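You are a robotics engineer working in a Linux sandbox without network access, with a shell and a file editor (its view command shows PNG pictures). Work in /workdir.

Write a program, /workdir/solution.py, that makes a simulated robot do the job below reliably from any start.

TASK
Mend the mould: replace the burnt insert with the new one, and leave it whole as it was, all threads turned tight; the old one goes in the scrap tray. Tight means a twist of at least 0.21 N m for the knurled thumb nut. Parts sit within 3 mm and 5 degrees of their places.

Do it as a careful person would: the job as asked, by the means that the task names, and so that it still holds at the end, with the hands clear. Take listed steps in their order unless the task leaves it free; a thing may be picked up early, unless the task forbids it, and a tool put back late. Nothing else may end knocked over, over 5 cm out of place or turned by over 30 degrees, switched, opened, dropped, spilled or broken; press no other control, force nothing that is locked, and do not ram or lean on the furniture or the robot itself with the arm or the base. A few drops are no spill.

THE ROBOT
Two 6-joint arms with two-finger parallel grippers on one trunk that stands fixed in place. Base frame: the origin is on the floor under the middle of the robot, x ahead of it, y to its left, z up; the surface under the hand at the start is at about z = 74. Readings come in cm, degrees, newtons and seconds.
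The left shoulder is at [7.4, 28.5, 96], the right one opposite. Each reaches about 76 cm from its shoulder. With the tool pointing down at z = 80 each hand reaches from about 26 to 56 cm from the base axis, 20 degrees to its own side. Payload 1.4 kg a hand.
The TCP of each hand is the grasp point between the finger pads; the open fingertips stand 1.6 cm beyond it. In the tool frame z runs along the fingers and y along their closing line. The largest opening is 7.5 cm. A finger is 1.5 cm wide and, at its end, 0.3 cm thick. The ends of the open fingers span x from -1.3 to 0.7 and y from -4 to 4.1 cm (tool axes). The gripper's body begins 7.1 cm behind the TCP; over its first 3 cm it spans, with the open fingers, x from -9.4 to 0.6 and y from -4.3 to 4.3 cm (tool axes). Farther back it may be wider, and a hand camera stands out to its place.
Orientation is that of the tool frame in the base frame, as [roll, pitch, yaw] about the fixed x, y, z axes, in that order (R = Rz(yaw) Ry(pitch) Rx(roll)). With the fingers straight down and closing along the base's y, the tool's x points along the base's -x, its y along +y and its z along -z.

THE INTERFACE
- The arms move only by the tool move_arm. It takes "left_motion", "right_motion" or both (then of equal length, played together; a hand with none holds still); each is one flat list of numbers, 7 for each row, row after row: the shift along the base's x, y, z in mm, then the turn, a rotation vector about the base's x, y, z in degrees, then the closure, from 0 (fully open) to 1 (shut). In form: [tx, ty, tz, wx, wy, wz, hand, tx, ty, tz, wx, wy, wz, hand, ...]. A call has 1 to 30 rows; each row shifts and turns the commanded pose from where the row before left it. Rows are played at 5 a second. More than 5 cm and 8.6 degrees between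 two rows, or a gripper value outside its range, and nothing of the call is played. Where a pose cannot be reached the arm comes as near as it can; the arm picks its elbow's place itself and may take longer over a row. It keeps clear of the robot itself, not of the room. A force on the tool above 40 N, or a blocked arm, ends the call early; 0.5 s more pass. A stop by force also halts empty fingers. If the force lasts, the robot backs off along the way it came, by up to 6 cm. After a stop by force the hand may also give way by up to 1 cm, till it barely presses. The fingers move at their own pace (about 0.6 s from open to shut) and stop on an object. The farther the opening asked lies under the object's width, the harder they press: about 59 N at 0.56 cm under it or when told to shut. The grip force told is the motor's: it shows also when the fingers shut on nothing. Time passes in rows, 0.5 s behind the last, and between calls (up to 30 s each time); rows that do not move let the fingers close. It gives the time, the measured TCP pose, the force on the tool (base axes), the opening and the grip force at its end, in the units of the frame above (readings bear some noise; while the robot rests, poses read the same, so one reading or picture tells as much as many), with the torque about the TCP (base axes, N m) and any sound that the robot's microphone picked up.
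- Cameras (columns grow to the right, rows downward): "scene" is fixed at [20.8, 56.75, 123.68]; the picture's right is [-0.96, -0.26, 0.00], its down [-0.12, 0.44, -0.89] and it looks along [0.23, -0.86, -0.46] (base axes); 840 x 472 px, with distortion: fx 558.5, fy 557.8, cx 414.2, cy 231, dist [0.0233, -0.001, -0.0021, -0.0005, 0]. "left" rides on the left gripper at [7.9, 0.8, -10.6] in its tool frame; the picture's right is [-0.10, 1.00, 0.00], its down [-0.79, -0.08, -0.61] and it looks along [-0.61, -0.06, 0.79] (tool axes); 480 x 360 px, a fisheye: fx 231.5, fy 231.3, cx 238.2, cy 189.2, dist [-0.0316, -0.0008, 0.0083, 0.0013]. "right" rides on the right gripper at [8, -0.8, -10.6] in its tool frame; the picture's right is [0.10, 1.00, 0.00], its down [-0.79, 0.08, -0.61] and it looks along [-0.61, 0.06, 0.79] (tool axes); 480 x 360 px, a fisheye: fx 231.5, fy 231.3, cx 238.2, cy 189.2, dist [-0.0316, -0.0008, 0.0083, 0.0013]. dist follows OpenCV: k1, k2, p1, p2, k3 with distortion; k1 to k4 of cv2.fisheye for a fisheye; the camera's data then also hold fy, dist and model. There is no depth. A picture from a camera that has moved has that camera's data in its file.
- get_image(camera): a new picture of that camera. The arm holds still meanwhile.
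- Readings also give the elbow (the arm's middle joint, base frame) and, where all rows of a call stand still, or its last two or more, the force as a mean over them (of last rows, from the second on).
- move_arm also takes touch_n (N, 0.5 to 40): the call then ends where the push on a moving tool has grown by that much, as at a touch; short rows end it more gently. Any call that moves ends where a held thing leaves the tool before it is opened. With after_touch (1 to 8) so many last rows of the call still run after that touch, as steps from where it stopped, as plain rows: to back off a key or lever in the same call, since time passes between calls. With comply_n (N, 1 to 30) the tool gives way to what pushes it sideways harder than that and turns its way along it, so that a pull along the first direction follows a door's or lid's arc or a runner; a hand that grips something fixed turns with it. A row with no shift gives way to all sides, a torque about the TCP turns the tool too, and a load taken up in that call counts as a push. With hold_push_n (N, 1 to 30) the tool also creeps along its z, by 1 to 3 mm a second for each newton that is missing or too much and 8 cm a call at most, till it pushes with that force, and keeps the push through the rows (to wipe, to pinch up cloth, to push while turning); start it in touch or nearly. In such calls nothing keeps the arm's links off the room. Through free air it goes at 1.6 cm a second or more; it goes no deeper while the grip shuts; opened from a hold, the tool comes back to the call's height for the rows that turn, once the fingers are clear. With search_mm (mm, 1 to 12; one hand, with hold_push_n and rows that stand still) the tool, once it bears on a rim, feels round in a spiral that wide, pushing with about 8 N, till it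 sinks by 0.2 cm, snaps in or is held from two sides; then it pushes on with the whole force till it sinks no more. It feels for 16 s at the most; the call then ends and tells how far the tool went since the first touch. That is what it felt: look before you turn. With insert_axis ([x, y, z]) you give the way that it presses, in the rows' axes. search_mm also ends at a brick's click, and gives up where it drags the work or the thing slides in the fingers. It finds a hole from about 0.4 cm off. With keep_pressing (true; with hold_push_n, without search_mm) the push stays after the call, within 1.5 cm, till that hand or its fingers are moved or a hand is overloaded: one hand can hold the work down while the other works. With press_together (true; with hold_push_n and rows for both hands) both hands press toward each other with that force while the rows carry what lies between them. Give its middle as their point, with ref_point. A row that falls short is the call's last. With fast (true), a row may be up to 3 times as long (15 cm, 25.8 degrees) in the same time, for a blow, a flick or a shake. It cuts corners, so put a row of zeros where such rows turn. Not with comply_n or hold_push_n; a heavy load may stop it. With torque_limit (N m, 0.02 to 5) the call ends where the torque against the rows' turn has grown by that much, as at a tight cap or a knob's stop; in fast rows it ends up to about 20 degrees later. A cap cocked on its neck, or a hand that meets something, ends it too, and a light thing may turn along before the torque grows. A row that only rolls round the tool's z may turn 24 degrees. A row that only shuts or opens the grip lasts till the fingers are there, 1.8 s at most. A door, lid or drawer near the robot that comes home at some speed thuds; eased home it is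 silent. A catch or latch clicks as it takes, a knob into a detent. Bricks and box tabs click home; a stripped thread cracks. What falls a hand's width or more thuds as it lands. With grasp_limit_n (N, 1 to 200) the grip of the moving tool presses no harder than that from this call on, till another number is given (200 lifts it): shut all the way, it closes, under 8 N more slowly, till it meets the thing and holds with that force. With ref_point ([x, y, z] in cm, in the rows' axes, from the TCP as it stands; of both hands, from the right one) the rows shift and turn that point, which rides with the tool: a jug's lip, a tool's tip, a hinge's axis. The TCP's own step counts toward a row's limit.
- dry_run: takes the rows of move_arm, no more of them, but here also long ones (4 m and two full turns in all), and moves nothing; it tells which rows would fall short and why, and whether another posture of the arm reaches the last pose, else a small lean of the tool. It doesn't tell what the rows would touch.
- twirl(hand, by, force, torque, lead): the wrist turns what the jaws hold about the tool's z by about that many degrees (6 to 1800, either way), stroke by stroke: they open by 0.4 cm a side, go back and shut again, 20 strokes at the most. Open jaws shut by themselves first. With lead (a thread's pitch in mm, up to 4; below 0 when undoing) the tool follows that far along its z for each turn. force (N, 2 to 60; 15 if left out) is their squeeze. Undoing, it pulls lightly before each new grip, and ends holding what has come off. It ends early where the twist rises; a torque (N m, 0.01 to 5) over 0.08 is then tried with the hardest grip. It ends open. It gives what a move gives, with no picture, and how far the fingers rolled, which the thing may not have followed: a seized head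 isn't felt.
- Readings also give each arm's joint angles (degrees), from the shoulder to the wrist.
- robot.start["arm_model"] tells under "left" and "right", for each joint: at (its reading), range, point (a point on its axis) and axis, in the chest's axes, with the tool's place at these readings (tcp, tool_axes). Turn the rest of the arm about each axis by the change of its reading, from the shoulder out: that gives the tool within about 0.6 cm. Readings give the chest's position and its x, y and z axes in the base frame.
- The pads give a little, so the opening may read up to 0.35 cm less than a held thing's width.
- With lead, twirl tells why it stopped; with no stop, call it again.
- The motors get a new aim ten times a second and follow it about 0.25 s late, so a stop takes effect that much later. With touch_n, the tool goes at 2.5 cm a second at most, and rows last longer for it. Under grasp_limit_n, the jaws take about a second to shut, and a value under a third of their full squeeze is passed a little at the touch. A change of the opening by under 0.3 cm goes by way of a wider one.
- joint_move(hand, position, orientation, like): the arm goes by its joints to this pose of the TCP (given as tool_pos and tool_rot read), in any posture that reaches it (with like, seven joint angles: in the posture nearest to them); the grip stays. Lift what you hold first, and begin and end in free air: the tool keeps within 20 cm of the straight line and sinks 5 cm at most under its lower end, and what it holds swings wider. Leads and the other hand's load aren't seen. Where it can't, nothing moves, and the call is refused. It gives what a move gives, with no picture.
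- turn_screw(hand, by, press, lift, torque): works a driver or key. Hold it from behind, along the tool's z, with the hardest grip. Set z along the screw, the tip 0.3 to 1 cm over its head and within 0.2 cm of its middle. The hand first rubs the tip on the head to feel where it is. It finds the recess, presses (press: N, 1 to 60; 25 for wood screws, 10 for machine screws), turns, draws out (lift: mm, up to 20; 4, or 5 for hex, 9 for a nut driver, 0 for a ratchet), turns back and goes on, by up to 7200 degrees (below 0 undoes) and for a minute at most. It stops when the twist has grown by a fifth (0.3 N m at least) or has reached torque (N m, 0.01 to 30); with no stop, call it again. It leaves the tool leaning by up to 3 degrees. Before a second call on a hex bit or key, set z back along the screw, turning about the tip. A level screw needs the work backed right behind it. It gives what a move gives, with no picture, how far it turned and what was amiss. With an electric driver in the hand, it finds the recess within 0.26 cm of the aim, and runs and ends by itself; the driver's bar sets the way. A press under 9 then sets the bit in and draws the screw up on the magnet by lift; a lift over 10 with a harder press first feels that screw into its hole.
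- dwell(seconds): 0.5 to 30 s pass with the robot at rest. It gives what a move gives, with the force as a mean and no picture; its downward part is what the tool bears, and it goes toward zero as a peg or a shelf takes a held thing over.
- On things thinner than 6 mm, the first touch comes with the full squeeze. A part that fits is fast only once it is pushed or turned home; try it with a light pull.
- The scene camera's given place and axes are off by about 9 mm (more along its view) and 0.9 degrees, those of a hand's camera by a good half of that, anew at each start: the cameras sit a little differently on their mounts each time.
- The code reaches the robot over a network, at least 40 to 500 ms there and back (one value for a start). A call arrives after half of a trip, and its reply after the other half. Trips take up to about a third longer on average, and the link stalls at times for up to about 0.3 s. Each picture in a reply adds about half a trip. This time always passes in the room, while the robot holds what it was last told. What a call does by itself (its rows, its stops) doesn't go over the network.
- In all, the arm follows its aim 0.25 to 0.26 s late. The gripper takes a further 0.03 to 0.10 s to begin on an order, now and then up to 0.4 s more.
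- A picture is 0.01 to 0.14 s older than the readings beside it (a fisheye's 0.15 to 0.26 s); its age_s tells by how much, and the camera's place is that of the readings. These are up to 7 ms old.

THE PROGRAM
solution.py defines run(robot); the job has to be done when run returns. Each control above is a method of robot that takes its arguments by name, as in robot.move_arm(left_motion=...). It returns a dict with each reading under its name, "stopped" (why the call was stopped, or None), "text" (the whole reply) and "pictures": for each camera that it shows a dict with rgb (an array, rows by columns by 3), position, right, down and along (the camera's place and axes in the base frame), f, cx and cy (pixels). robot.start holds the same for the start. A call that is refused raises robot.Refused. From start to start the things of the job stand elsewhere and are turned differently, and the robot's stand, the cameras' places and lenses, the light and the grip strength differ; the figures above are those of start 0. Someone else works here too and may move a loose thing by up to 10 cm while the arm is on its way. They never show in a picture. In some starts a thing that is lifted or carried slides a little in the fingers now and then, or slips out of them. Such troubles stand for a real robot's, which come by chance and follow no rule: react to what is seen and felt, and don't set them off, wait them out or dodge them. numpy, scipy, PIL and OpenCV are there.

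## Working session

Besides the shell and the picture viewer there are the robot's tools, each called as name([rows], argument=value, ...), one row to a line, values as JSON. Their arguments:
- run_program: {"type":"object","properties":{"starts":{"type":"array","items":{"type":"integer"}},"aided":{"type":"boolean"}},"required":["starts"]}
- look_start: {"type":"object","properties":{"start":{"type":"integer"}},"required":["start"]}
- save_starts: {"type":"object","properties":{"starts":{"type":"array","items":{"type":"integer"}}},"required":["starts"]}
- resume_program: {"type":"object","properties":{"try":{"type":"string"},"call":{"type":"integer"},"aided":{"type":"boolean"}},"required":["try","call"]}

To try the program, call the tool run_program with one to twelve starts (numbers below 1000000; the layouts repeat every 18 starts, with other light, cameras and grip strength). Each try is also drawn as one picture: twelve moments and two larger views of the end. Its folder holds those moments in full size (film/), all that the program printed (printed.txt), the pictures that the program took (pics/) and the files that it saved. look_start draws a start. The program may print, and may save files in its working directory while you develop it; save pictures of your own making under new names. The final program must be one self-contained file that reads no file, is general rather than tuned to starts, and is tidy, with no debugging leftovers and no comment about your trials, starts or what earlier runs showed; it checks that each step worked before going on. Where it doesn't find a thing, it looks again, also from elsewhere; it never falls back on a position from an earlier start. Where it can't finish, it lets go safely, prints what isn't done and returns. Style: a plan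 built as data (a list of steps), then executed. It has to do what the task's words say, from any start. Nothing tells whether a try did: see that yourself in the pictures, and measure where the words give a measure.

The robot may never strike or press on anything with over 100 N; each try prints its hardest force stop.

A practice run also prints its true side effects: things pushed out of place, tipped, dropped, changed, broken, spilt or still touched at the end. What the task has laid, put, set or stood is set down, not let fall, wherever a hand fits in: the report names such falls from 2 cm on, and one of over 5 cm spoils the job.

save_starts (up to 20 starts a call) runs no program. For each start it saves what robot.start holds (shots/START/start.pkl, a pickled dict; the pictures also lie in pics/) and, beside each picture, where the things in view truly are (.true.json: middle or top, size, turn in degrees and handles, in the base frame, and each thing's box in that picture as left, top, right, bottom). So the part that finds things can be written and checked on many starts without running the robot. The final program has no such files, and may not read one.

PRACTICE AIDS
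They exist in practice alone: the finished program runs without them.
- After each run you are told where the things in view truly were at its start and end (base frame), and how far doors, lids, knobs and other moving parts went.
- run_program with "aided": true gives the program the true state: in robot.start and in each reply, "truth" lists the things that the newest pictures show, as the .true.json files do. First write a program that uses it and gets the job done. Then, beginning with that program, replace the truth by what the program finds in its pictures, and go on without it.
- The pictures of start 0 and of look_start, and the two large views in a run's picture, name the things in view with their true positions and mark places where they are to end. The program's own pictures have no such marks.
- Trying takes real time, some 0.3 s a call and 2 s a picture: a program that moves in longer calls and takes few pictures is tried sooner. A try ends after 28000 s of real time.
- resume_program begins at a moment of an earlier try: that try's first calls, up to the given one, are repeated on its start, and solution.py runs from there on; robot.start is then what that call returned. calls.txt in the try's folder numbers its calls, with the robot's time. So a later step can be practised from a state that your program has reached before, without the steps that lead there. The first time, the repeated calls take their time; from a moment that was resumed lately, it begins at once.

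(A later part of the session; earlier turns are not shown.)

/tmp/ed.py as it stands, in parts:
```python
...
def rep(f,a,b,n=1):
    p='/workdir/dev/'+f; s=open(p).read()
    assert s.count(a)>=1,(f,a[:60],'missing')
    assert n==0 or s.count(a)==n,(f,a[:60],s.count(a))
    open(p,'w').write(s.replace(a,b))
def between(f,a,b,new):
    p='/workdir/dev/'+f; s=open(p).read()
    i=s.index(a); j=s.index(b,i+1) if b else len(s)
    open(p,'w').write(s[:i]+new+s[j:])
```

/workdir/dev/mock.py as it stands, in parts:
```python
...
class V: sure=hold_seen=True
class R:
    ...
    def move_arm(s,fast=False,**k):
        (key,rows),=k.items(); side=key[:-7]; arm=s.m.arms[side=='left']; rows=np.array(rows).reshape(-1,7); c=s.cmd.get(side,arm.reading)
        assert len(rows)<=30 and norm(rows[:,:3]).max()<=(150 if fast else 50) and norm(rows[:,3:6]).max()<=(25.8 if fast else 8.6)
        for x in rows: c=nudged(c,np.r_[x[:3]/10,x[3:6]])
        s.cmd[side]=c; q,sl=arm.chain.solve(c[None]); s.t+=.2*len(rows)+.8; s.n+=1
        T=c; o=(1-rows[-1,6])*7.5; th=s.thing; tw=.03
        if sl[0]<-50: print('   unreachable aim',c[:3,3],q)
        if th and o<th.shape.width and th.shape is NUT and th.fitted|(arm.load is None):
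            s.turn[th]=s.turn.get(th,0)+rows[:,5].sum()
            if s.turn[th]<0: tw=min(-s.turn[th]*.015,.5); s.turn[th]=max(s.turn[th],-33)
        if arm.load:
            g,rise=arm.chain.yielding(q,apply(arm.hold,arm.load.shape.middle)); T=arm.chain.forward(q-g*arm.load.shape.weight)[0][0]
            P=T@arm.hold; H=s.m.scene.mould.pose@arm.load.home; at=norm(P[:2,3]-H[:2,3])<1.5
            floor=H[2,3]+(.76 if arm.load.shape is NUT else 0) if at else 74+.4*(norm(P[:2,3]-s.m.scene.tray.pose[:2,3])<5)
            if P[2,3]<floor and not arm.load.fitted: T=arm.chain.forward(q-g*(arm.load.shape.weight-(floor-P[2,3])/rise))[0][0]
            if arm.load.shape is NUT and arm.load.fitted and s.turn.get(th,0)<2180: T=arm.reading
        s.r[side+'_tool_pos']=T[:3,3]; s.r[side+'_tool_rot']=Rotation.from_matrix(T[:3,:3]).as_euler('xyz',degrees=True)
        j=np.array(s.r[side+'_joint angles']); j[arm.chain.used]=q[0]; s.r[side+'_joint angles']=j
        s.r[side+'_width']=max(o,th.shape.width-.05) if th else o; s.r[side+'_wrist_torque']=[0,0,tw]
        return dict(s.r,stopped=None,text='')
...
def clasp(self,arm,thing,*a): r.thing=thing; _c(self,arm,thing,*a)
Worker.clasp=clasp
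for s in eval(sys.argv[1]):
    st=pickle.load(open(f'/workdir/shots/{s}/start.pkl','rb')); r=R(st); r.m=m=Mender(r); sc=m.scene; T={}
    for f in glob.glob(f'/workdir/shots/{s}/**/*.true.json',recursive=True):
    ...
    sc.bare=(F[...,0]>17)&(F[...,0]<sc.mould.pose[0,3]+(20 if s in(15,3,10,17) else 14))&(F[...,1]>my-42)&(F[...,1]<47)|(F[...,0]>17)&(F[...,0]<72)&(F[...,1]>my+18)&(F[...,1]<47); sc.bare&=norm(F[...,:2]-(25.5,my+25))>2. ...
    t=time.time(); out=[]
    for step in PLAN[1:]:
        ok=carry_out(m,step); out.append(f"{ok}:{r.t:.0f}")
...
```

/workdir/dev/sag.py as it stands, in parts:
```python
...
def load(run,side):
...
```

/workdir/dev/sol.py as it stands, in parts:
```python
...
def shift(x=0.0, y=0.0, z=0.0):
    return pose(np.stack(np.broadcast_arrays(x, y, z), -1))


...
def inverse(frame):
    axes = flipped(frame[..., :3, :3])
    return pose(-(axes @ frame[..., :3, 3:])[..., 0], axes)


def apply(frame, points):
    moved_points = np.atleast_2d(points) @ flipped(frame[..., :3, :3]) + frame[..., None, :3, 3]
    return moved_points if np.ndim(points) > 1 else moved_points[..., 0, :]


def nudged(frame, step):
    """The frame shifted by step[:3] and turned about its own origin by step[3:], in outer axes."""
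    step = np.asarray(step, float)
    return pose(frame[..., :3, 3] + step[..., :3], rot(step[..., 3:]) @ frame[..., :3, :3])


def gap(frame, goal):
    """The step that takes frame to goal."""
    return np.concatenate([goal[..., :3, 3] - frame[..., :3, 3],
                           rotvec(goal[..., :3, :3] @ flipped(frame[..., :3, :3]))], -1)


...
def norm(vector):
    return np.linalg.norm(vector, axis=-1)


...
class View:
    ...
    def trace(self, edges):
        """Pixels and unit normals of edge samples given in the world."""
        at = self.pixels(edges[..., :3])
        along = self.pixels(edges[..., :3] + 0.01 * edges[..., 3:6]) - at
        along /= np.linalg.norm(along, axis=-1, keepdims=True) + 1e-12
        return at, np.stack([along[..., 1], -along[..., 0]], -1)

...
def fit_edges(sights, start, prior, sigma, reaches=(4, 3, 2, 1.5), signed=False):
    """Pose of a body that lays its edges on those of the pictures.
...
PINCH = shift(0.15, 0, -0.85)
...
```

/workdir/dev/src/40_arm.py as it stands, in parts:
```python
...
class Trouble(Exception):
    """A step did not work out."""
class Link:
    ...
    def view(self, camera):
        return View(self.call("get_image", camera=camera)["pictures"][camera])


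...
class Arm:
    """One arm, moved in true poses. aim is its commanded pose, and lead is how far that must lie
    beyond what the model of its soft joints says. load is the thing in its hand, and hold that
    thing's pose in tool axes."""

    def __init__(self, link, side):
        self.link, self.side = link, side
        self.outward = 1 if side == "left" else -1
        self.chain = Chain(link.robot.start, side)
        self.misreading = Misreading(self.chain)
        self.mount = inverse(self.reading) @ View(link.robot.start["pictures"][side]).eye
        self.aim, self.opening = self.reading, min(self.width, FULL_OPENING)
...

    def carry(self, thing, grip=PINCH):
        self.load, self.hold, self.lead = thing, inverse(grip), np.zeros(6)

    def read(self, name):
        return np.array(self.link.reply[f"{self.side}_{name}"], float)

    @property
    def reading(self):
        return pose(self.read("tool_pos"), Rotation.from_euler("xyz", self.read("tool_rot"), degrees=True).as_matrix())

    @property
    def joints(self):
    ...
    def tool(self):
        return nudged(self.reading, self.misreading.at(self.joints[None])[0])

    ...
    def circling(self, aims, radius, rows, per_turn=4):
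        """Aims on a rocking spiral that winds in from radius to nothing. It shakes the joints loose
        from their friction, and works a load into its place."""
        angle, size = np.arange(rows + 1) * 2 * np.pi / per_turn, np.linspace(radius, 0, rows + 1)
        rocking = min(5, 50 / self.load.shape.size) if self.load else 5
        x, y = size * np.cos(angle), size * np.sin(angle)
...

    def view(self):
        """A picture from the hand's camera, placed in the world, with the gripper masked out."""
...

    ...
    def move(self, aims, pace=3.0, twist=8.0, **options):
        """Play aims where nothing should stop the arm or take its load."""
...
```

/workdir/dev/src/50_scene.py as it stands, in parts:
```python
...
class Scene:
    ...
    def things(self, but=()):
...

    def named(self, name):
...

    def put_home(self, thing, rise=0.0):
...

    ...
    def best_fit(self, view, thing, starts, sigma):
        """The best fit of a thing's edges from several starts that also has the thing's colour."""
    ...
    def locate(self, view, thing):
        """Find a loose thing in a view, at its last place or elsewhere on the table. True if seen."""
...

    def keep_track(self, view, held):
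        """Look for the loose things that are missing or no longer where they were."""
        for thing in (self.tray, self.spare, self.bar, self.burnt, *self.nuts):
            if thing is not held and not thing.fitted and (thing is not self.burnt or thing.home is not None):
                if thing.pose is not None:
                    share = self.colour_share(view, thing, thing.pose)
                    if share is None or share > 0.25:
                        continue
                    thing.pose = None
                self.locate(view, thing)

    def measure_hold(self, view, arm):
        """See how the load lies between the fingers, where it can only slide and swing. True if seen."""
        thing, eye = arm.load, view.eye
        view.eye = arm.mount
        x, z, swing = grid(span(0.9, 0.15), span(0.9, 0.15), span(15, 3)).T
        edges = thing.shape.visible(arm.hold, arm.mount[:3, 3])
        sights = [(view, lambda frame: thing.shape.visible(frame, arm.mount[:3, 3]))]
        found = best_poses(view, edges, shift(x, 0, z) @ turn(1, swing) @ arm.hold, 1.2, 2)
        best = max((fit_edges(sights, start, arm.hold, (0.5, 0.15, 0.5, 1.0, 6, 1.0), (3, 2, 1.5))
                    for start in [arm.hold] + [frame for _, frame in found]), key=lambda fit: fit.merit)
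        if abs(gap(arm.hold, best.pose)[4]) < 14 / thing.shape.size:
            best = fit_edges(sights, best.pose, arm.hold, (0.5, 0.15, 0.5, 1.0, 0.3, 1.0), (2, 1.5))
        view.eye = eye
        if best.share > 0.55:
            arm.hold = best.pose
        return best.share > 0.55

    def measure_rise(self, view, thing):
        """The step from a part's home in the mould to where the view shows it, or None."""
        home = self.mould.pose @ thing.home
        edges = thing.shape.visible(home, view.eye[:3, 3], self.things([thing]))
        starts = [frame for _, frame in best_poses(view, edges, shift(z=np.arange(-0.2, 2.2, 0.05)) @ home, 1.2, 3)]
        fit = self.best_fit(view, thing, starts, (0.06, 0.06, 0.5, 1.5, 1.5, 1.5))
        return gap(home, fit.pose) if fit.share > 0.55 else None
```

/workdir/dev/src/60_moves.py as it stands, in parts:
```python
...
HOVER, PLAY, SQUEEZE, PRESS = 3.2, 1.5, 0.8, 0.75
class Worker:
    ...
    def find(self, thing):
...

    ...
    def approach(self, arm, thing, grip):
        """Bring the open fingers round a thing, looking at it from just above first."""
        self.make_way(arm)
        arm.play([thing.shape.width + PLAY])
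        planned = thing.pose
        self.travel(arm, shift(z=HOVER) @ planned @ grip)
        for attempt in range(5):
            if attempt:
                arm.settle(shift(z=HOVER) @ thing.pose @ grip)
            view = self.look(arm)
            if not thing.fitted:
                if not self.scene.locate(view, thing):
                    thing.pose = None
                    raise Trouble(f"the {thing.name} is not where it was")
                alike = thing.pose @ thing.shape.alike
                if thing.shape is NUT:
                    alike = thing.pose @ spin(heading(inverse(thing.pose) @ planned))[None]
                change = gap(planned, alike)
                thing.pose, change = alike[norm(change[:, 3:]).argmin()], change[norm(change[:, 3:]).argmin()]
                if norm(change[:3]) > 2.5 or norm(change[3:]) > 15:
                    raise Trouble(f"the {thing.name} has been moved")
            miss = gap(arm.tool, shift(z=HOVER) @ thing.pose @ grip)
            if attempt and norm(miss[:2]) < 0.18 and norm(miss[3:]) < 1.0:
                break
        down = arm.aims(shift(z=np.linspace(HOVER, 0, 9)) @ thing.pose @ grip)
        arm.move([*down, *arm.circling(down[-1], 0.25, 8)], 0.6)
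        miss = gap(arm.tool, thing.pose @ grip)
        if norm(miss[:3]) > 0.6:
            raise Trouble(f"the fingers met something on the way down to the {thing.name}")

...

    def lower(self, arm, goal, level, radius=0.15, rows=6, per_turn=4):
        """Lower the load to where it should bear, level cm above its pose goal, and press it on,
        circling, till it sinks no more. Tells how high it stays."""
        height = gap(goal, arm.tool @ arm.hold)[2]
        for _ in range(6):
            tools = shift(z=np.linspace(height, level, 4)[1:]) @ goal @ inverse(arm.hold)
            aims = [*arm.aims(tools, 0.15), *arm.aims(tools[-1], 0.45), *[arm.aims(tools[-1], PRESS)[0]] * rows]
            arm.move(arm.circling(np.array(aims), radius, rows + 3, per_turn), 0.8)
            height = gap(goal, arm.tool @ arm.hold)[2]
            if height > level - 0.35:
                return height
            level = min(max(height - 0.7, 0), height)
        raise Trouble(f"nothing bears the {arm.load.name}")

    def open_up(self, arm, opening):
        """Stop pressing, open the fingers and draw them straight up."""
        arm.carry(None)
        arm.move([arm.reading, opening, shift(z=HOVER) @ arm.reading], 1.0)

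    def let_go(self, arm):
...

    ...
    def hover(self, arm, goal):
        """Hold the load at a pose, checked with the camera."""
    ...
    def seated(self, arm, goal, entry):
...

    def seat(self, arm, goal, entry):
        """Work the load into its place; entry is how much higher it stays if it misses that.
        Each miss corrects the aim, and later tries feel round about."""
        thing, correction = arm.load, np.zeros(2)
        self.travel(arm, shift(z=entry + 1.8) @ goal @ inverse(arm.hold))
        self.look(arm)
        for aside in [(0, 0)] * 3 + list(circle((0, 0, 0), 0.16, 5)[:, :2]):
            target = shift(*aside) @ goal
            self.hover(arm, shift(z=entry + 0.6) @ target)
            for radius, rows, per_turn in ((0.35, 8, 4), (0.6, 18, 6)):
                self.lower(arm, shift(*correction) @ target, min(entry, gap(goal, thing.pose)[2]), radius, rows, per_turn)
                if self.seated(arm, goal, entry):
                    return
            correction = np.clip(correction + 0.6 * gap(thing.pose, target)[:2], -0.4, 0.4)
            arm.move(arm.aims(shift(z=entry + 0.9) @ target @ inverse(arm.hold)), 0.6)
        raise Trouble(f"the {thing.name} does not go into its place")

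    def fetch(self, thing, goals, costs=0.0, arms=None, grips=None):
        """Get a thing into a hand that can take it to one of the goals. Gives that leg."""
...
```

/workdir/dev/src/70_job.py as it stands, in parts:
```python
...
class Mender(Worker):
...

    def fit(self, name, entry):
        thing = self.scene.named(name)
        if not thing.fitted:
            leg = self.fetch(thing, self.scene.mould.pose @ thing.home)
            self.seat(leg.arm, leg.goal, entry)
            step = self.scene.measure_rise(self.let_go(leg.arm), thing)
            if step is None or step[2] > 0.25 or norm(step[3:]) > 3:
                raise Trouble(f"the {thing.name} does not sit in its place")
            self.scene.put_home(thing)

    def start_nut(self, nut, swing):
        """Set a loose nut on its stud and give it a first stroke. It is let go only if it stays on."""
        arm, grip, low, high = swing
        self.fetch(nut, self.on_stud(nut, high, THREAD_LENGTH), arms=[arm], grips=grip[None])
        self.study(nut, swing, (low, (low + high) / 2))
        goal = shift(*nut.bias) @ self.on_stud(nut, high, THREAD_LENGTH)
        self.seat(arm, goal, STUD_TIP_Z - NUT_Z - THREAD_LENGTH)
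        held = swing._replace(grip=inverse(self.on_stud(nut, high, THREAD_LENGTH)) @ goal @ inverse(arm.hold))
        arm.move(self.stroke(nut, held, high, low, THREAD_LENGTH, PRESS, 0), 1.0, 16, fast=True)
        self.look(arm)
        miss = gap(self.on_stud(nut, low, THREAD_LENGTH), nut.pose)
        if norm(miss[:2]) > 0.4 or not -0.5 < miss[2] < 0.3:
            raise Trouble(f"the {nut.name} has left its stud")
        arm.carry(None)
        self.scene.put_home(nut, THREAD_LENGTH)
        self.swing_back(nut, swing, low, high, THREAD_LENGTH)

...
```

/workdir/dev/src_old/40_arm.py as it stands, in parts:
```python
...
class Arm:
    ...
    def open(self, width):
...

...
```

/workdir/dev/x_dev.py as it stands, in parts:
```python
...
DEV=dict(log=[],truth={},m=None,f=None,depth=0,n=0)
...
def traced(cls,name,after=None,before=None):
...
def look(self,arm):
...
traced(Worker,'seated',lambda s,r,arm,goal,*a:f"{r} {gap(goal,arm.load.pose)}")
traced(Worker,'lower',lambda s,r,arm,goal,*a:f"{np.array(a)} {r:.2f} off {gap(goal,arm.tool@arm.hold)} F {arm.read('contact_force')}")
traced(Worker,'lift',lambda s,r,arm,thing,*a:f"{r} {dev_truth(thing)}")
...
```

View /tmp/s.png

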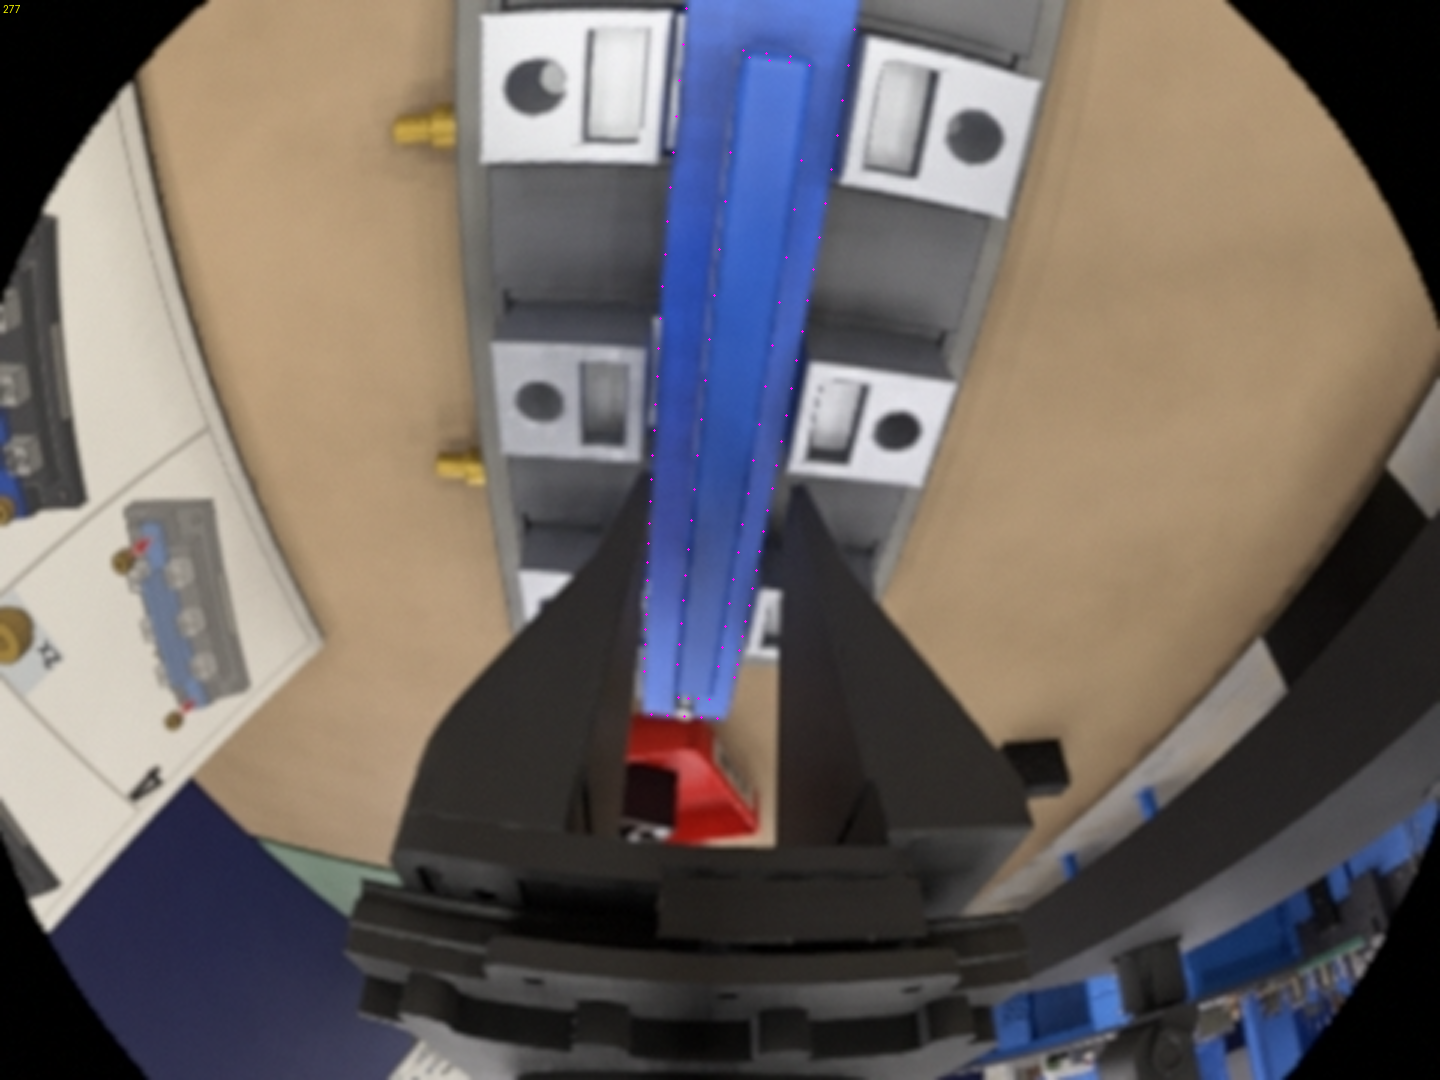

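```bash
cd /workdir/dev; cat > /tmp/e3.py <<'EOF'
from ed import *
rep('src/40_arm.py','''    beyond what the model of its soft joints says. load is the thing in its hand, and hold that
    thing's pose in tool axes."""''','''    beyond what the model of its soft joints says. load is the thing in its hand; grasp is that
    thing's pose in tool axes as it was gripped, and hold as it was last seen."""''')
rep('src/40_arm.py','''    def carry(self, thing, grip=PINCH):
        self.load, self.hold, self.lead = thing, inverse(grip), np.zeros(6)
''','''    def carry(self, thing, grip=PINCH):
        """Note what the fingers hold now. They have drawn it to their middle and squared it."""
        if thing:
            miss = gap(np.eye(4), inverse(thing.pose @ grip) @ self.tool)
            grip = grip @ nudged(np.eye(4), miss * (1, 0, 1, 0, 1, 0))
        self.load, self.lead = thing, np.zeros(6)
        self.hold = self.grasp = inverse(grip)

    def height_over(self, goal):
        return gap(goal, self.tool @ self.hold)[2]
''')
between('src/50_scene.py','        if abs(gap(arm.hold, best.pose)[4])','    def measure_rise','''        firm = fit_edges(sights, best.pose, arm.grasp, (0.06, 0.15, 0.06, 1.0, 0.3, 1.0), (2, 1.5))
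        view.eye = eye
        if best.share < 0.55:
            return False
        slide = norm(apply(firm.pose, thing.shape.middle) - apply(arm.grasp, thing.shape.middle))
        if slide < 0.3 and firm.share > 0.55 and abs(gap(arm.grasp, best.pose)[4]) < 14 / thing.shape.size:
            arm.hold = firm.pose
        else:
            arm.hold = arm.grasp = best.pose
        return True

''')
rep('src/50_scene.py','fit = self.best_fit(view, thing, starts, (0.06,','fit = self.best_fit(view, thing, [home] + starts, (0.06,')
rep('src/50_scene.py','''                    thing.pose = None
                self.locate(view, thing)
''','''                    thing.pose = None
                if not self.locate(view, thing):
                    self.locate_in_mould(view, thing)
''')
rep('src/50_scene.py','''    def keep_track(''','''    def locate_in_mould(self, view, thing):
        """Find a thing in or on its place in the mould. True if seen."""
        taken = any(other.fitted and other.home is thing.home for other in self.things([thing]))
        step = self.measure_rise(view, thing) if view.sure and thing.home is not None and not taken else None
        if step is not None:
            thing.pose, thing.fitted = nudged(self.mould.pose @ thing.home, step), True
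        return step is not None

    def at_home(self, thing):
        miss = gap(self.mould.pose @ thing.home, thing.pose)
        return thing.fitted and miss[2] < 0.2 + 0.01 * thing.shape.size and norm(miss[3:]) < 3

    def keep_track(''')
between('src/60_moves.py','    def lower(','    def open_up(','''    def lower(self, arm, goal, level):
        """Lower the load till it bears, which it should do level cm above its pose goal.
        Tells how high it stays."""
        height = arm.height_over(goal)
        for _ in range(8):
            level = min(level, height) - 0.55
            aims = arm.aims(shift(z=np.linspace(height, level, 7)) @ goal @ inverse(arm.hold), 0.15)
            arm.move(arm.circling(aims, 0.2, 6), 0.8)
            height = arm.height_over(goal)
            if height > level + 0.28:
                return height
            level = max(height - 0.6, 0)
        raise Trouble(f"nothing bears the {arm.load.name}")

    def wiggle(self, arm, goal, radius):
        """Press the load on where it bears, circling, and follow it down if it sinks."""
        height = arm.height_over(goal)
        aim = arm.aims(shift(z=height) @ goal @ inverse(arm.hold), PRESS)
        arm.move(arm.circling(aim, radius, int(30 * radius), 6), 0.8)
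        if 0.2 < arm.height_over(goal) < height - 0.25:
            self.lower(arm, goal, arm.height_over(goal) - 0.3)

''')
between('src/60_moves.py','            self.hover(arm, shift(z=entry + 0.6)','        raise Trouble(f"the {thing.name} does not go','''            aim = shift(*correction) @ target
            self.hover(arm, shift(z=entry + 0.55) @ target)
            self.lower(arm, aim, entry)
            if self.seated(arm, goal, entry):
                return
            correction = np.clip(correction + 0.6 * gap(thing.pose, target)[:2], -0.4, 0.4)
            for radius in (0.45, 0.7, 0.55):
                self.wiggle(arm, target, radius)
                if self.seated(arm, goal, entry):
                    return
            arm.move(arm.aims(shift(z=entry + 0.9) @ target @ inverse(arm.hold)), 0.6)
''')
rep('src/60_moves.py','''            target = shift(*aside) @ goal
            aim = shift(*correction) @ target
            self.hover(arm, shift(z=entry + 0.55) @ target)
            self.lower(arm, aim, entry)
''','''            target = shift(*aside) @ goal
            self.hover(arm, shift(z=entry + 0.55) @ target)
            self.lower(arm, shift(*correction) @ target, entry)
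''')
between('src/70_job.py','    def fit(','    def start_nut(','''    def fit(self, name, entry):
        scene, thing = self.scene, self.scene.named(name)
        self.find(thing)
        if not scene.at_home(thing):
            leg = self.fetch(thing, scene.mould.pose @ thing.home)
            self.seat(leg.arm, leg.goal, entry)
            if not scene.locate_in_mould(self.let_go(leg.arm), thing):
                thing.pose = None
            if thing.pose is None or not scene.at_home(thing):
                raise Trouble(f"the {thing.name} does not sit in its place")
        scene.put_home(thing)

''')
rep('x_dev.py',"traced(Worker,'lower',","traced(Worker,'wiggle',lambda s,r,arm,goal,*a:f\"{a} {gap(goal,arm.tool@arm.hold)}\")\ntraced(Worker,'lower',")
# mock with the tracing wrappers
rep('mock.py',"Worker.clasp=clasp\n","""Worker.clasp=clasp
import os; os.chdir('/tmp'); exec(open('/workdir/dev/x_dev.py').read().replace('_look','_look2').replace('def look(','def look2(').replace('Worker.look=look','Worker.look=look2')); V.eye=None
""")
rep('mock.py',"    t=time.time(); out=[]\n","    t=time.time(); out=[]; DEV['m']=m; DEV['f']=open('/tmp/trace.txt','w')\n")
rep('mock.py',"s.r[side+'_width']=max","s.r['time_s']=s.t; s.r[side+'_width']=max")
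EOF
PYTHONPATH=. python3 /tmp/e3.py; timeout 550 python3 mock.py "[0,3]" 2>&1 | tail -20; python3 build.py x_dev.py
```

```text
The left nut is turned with 0.50 N m.
The right nut is turned with 0.50 N m.
0 True:146 True:289 True:314 True:342 True:408 True:443 True:621 True:811 True:815 266 16s
The left nut is turned with 0.50 N m.
The right nut is turned with 0.50 N m.
3 True:146 True:316 True:341 True:400 True:439 True:477 True:677 True:867 True:871 303 24s
```

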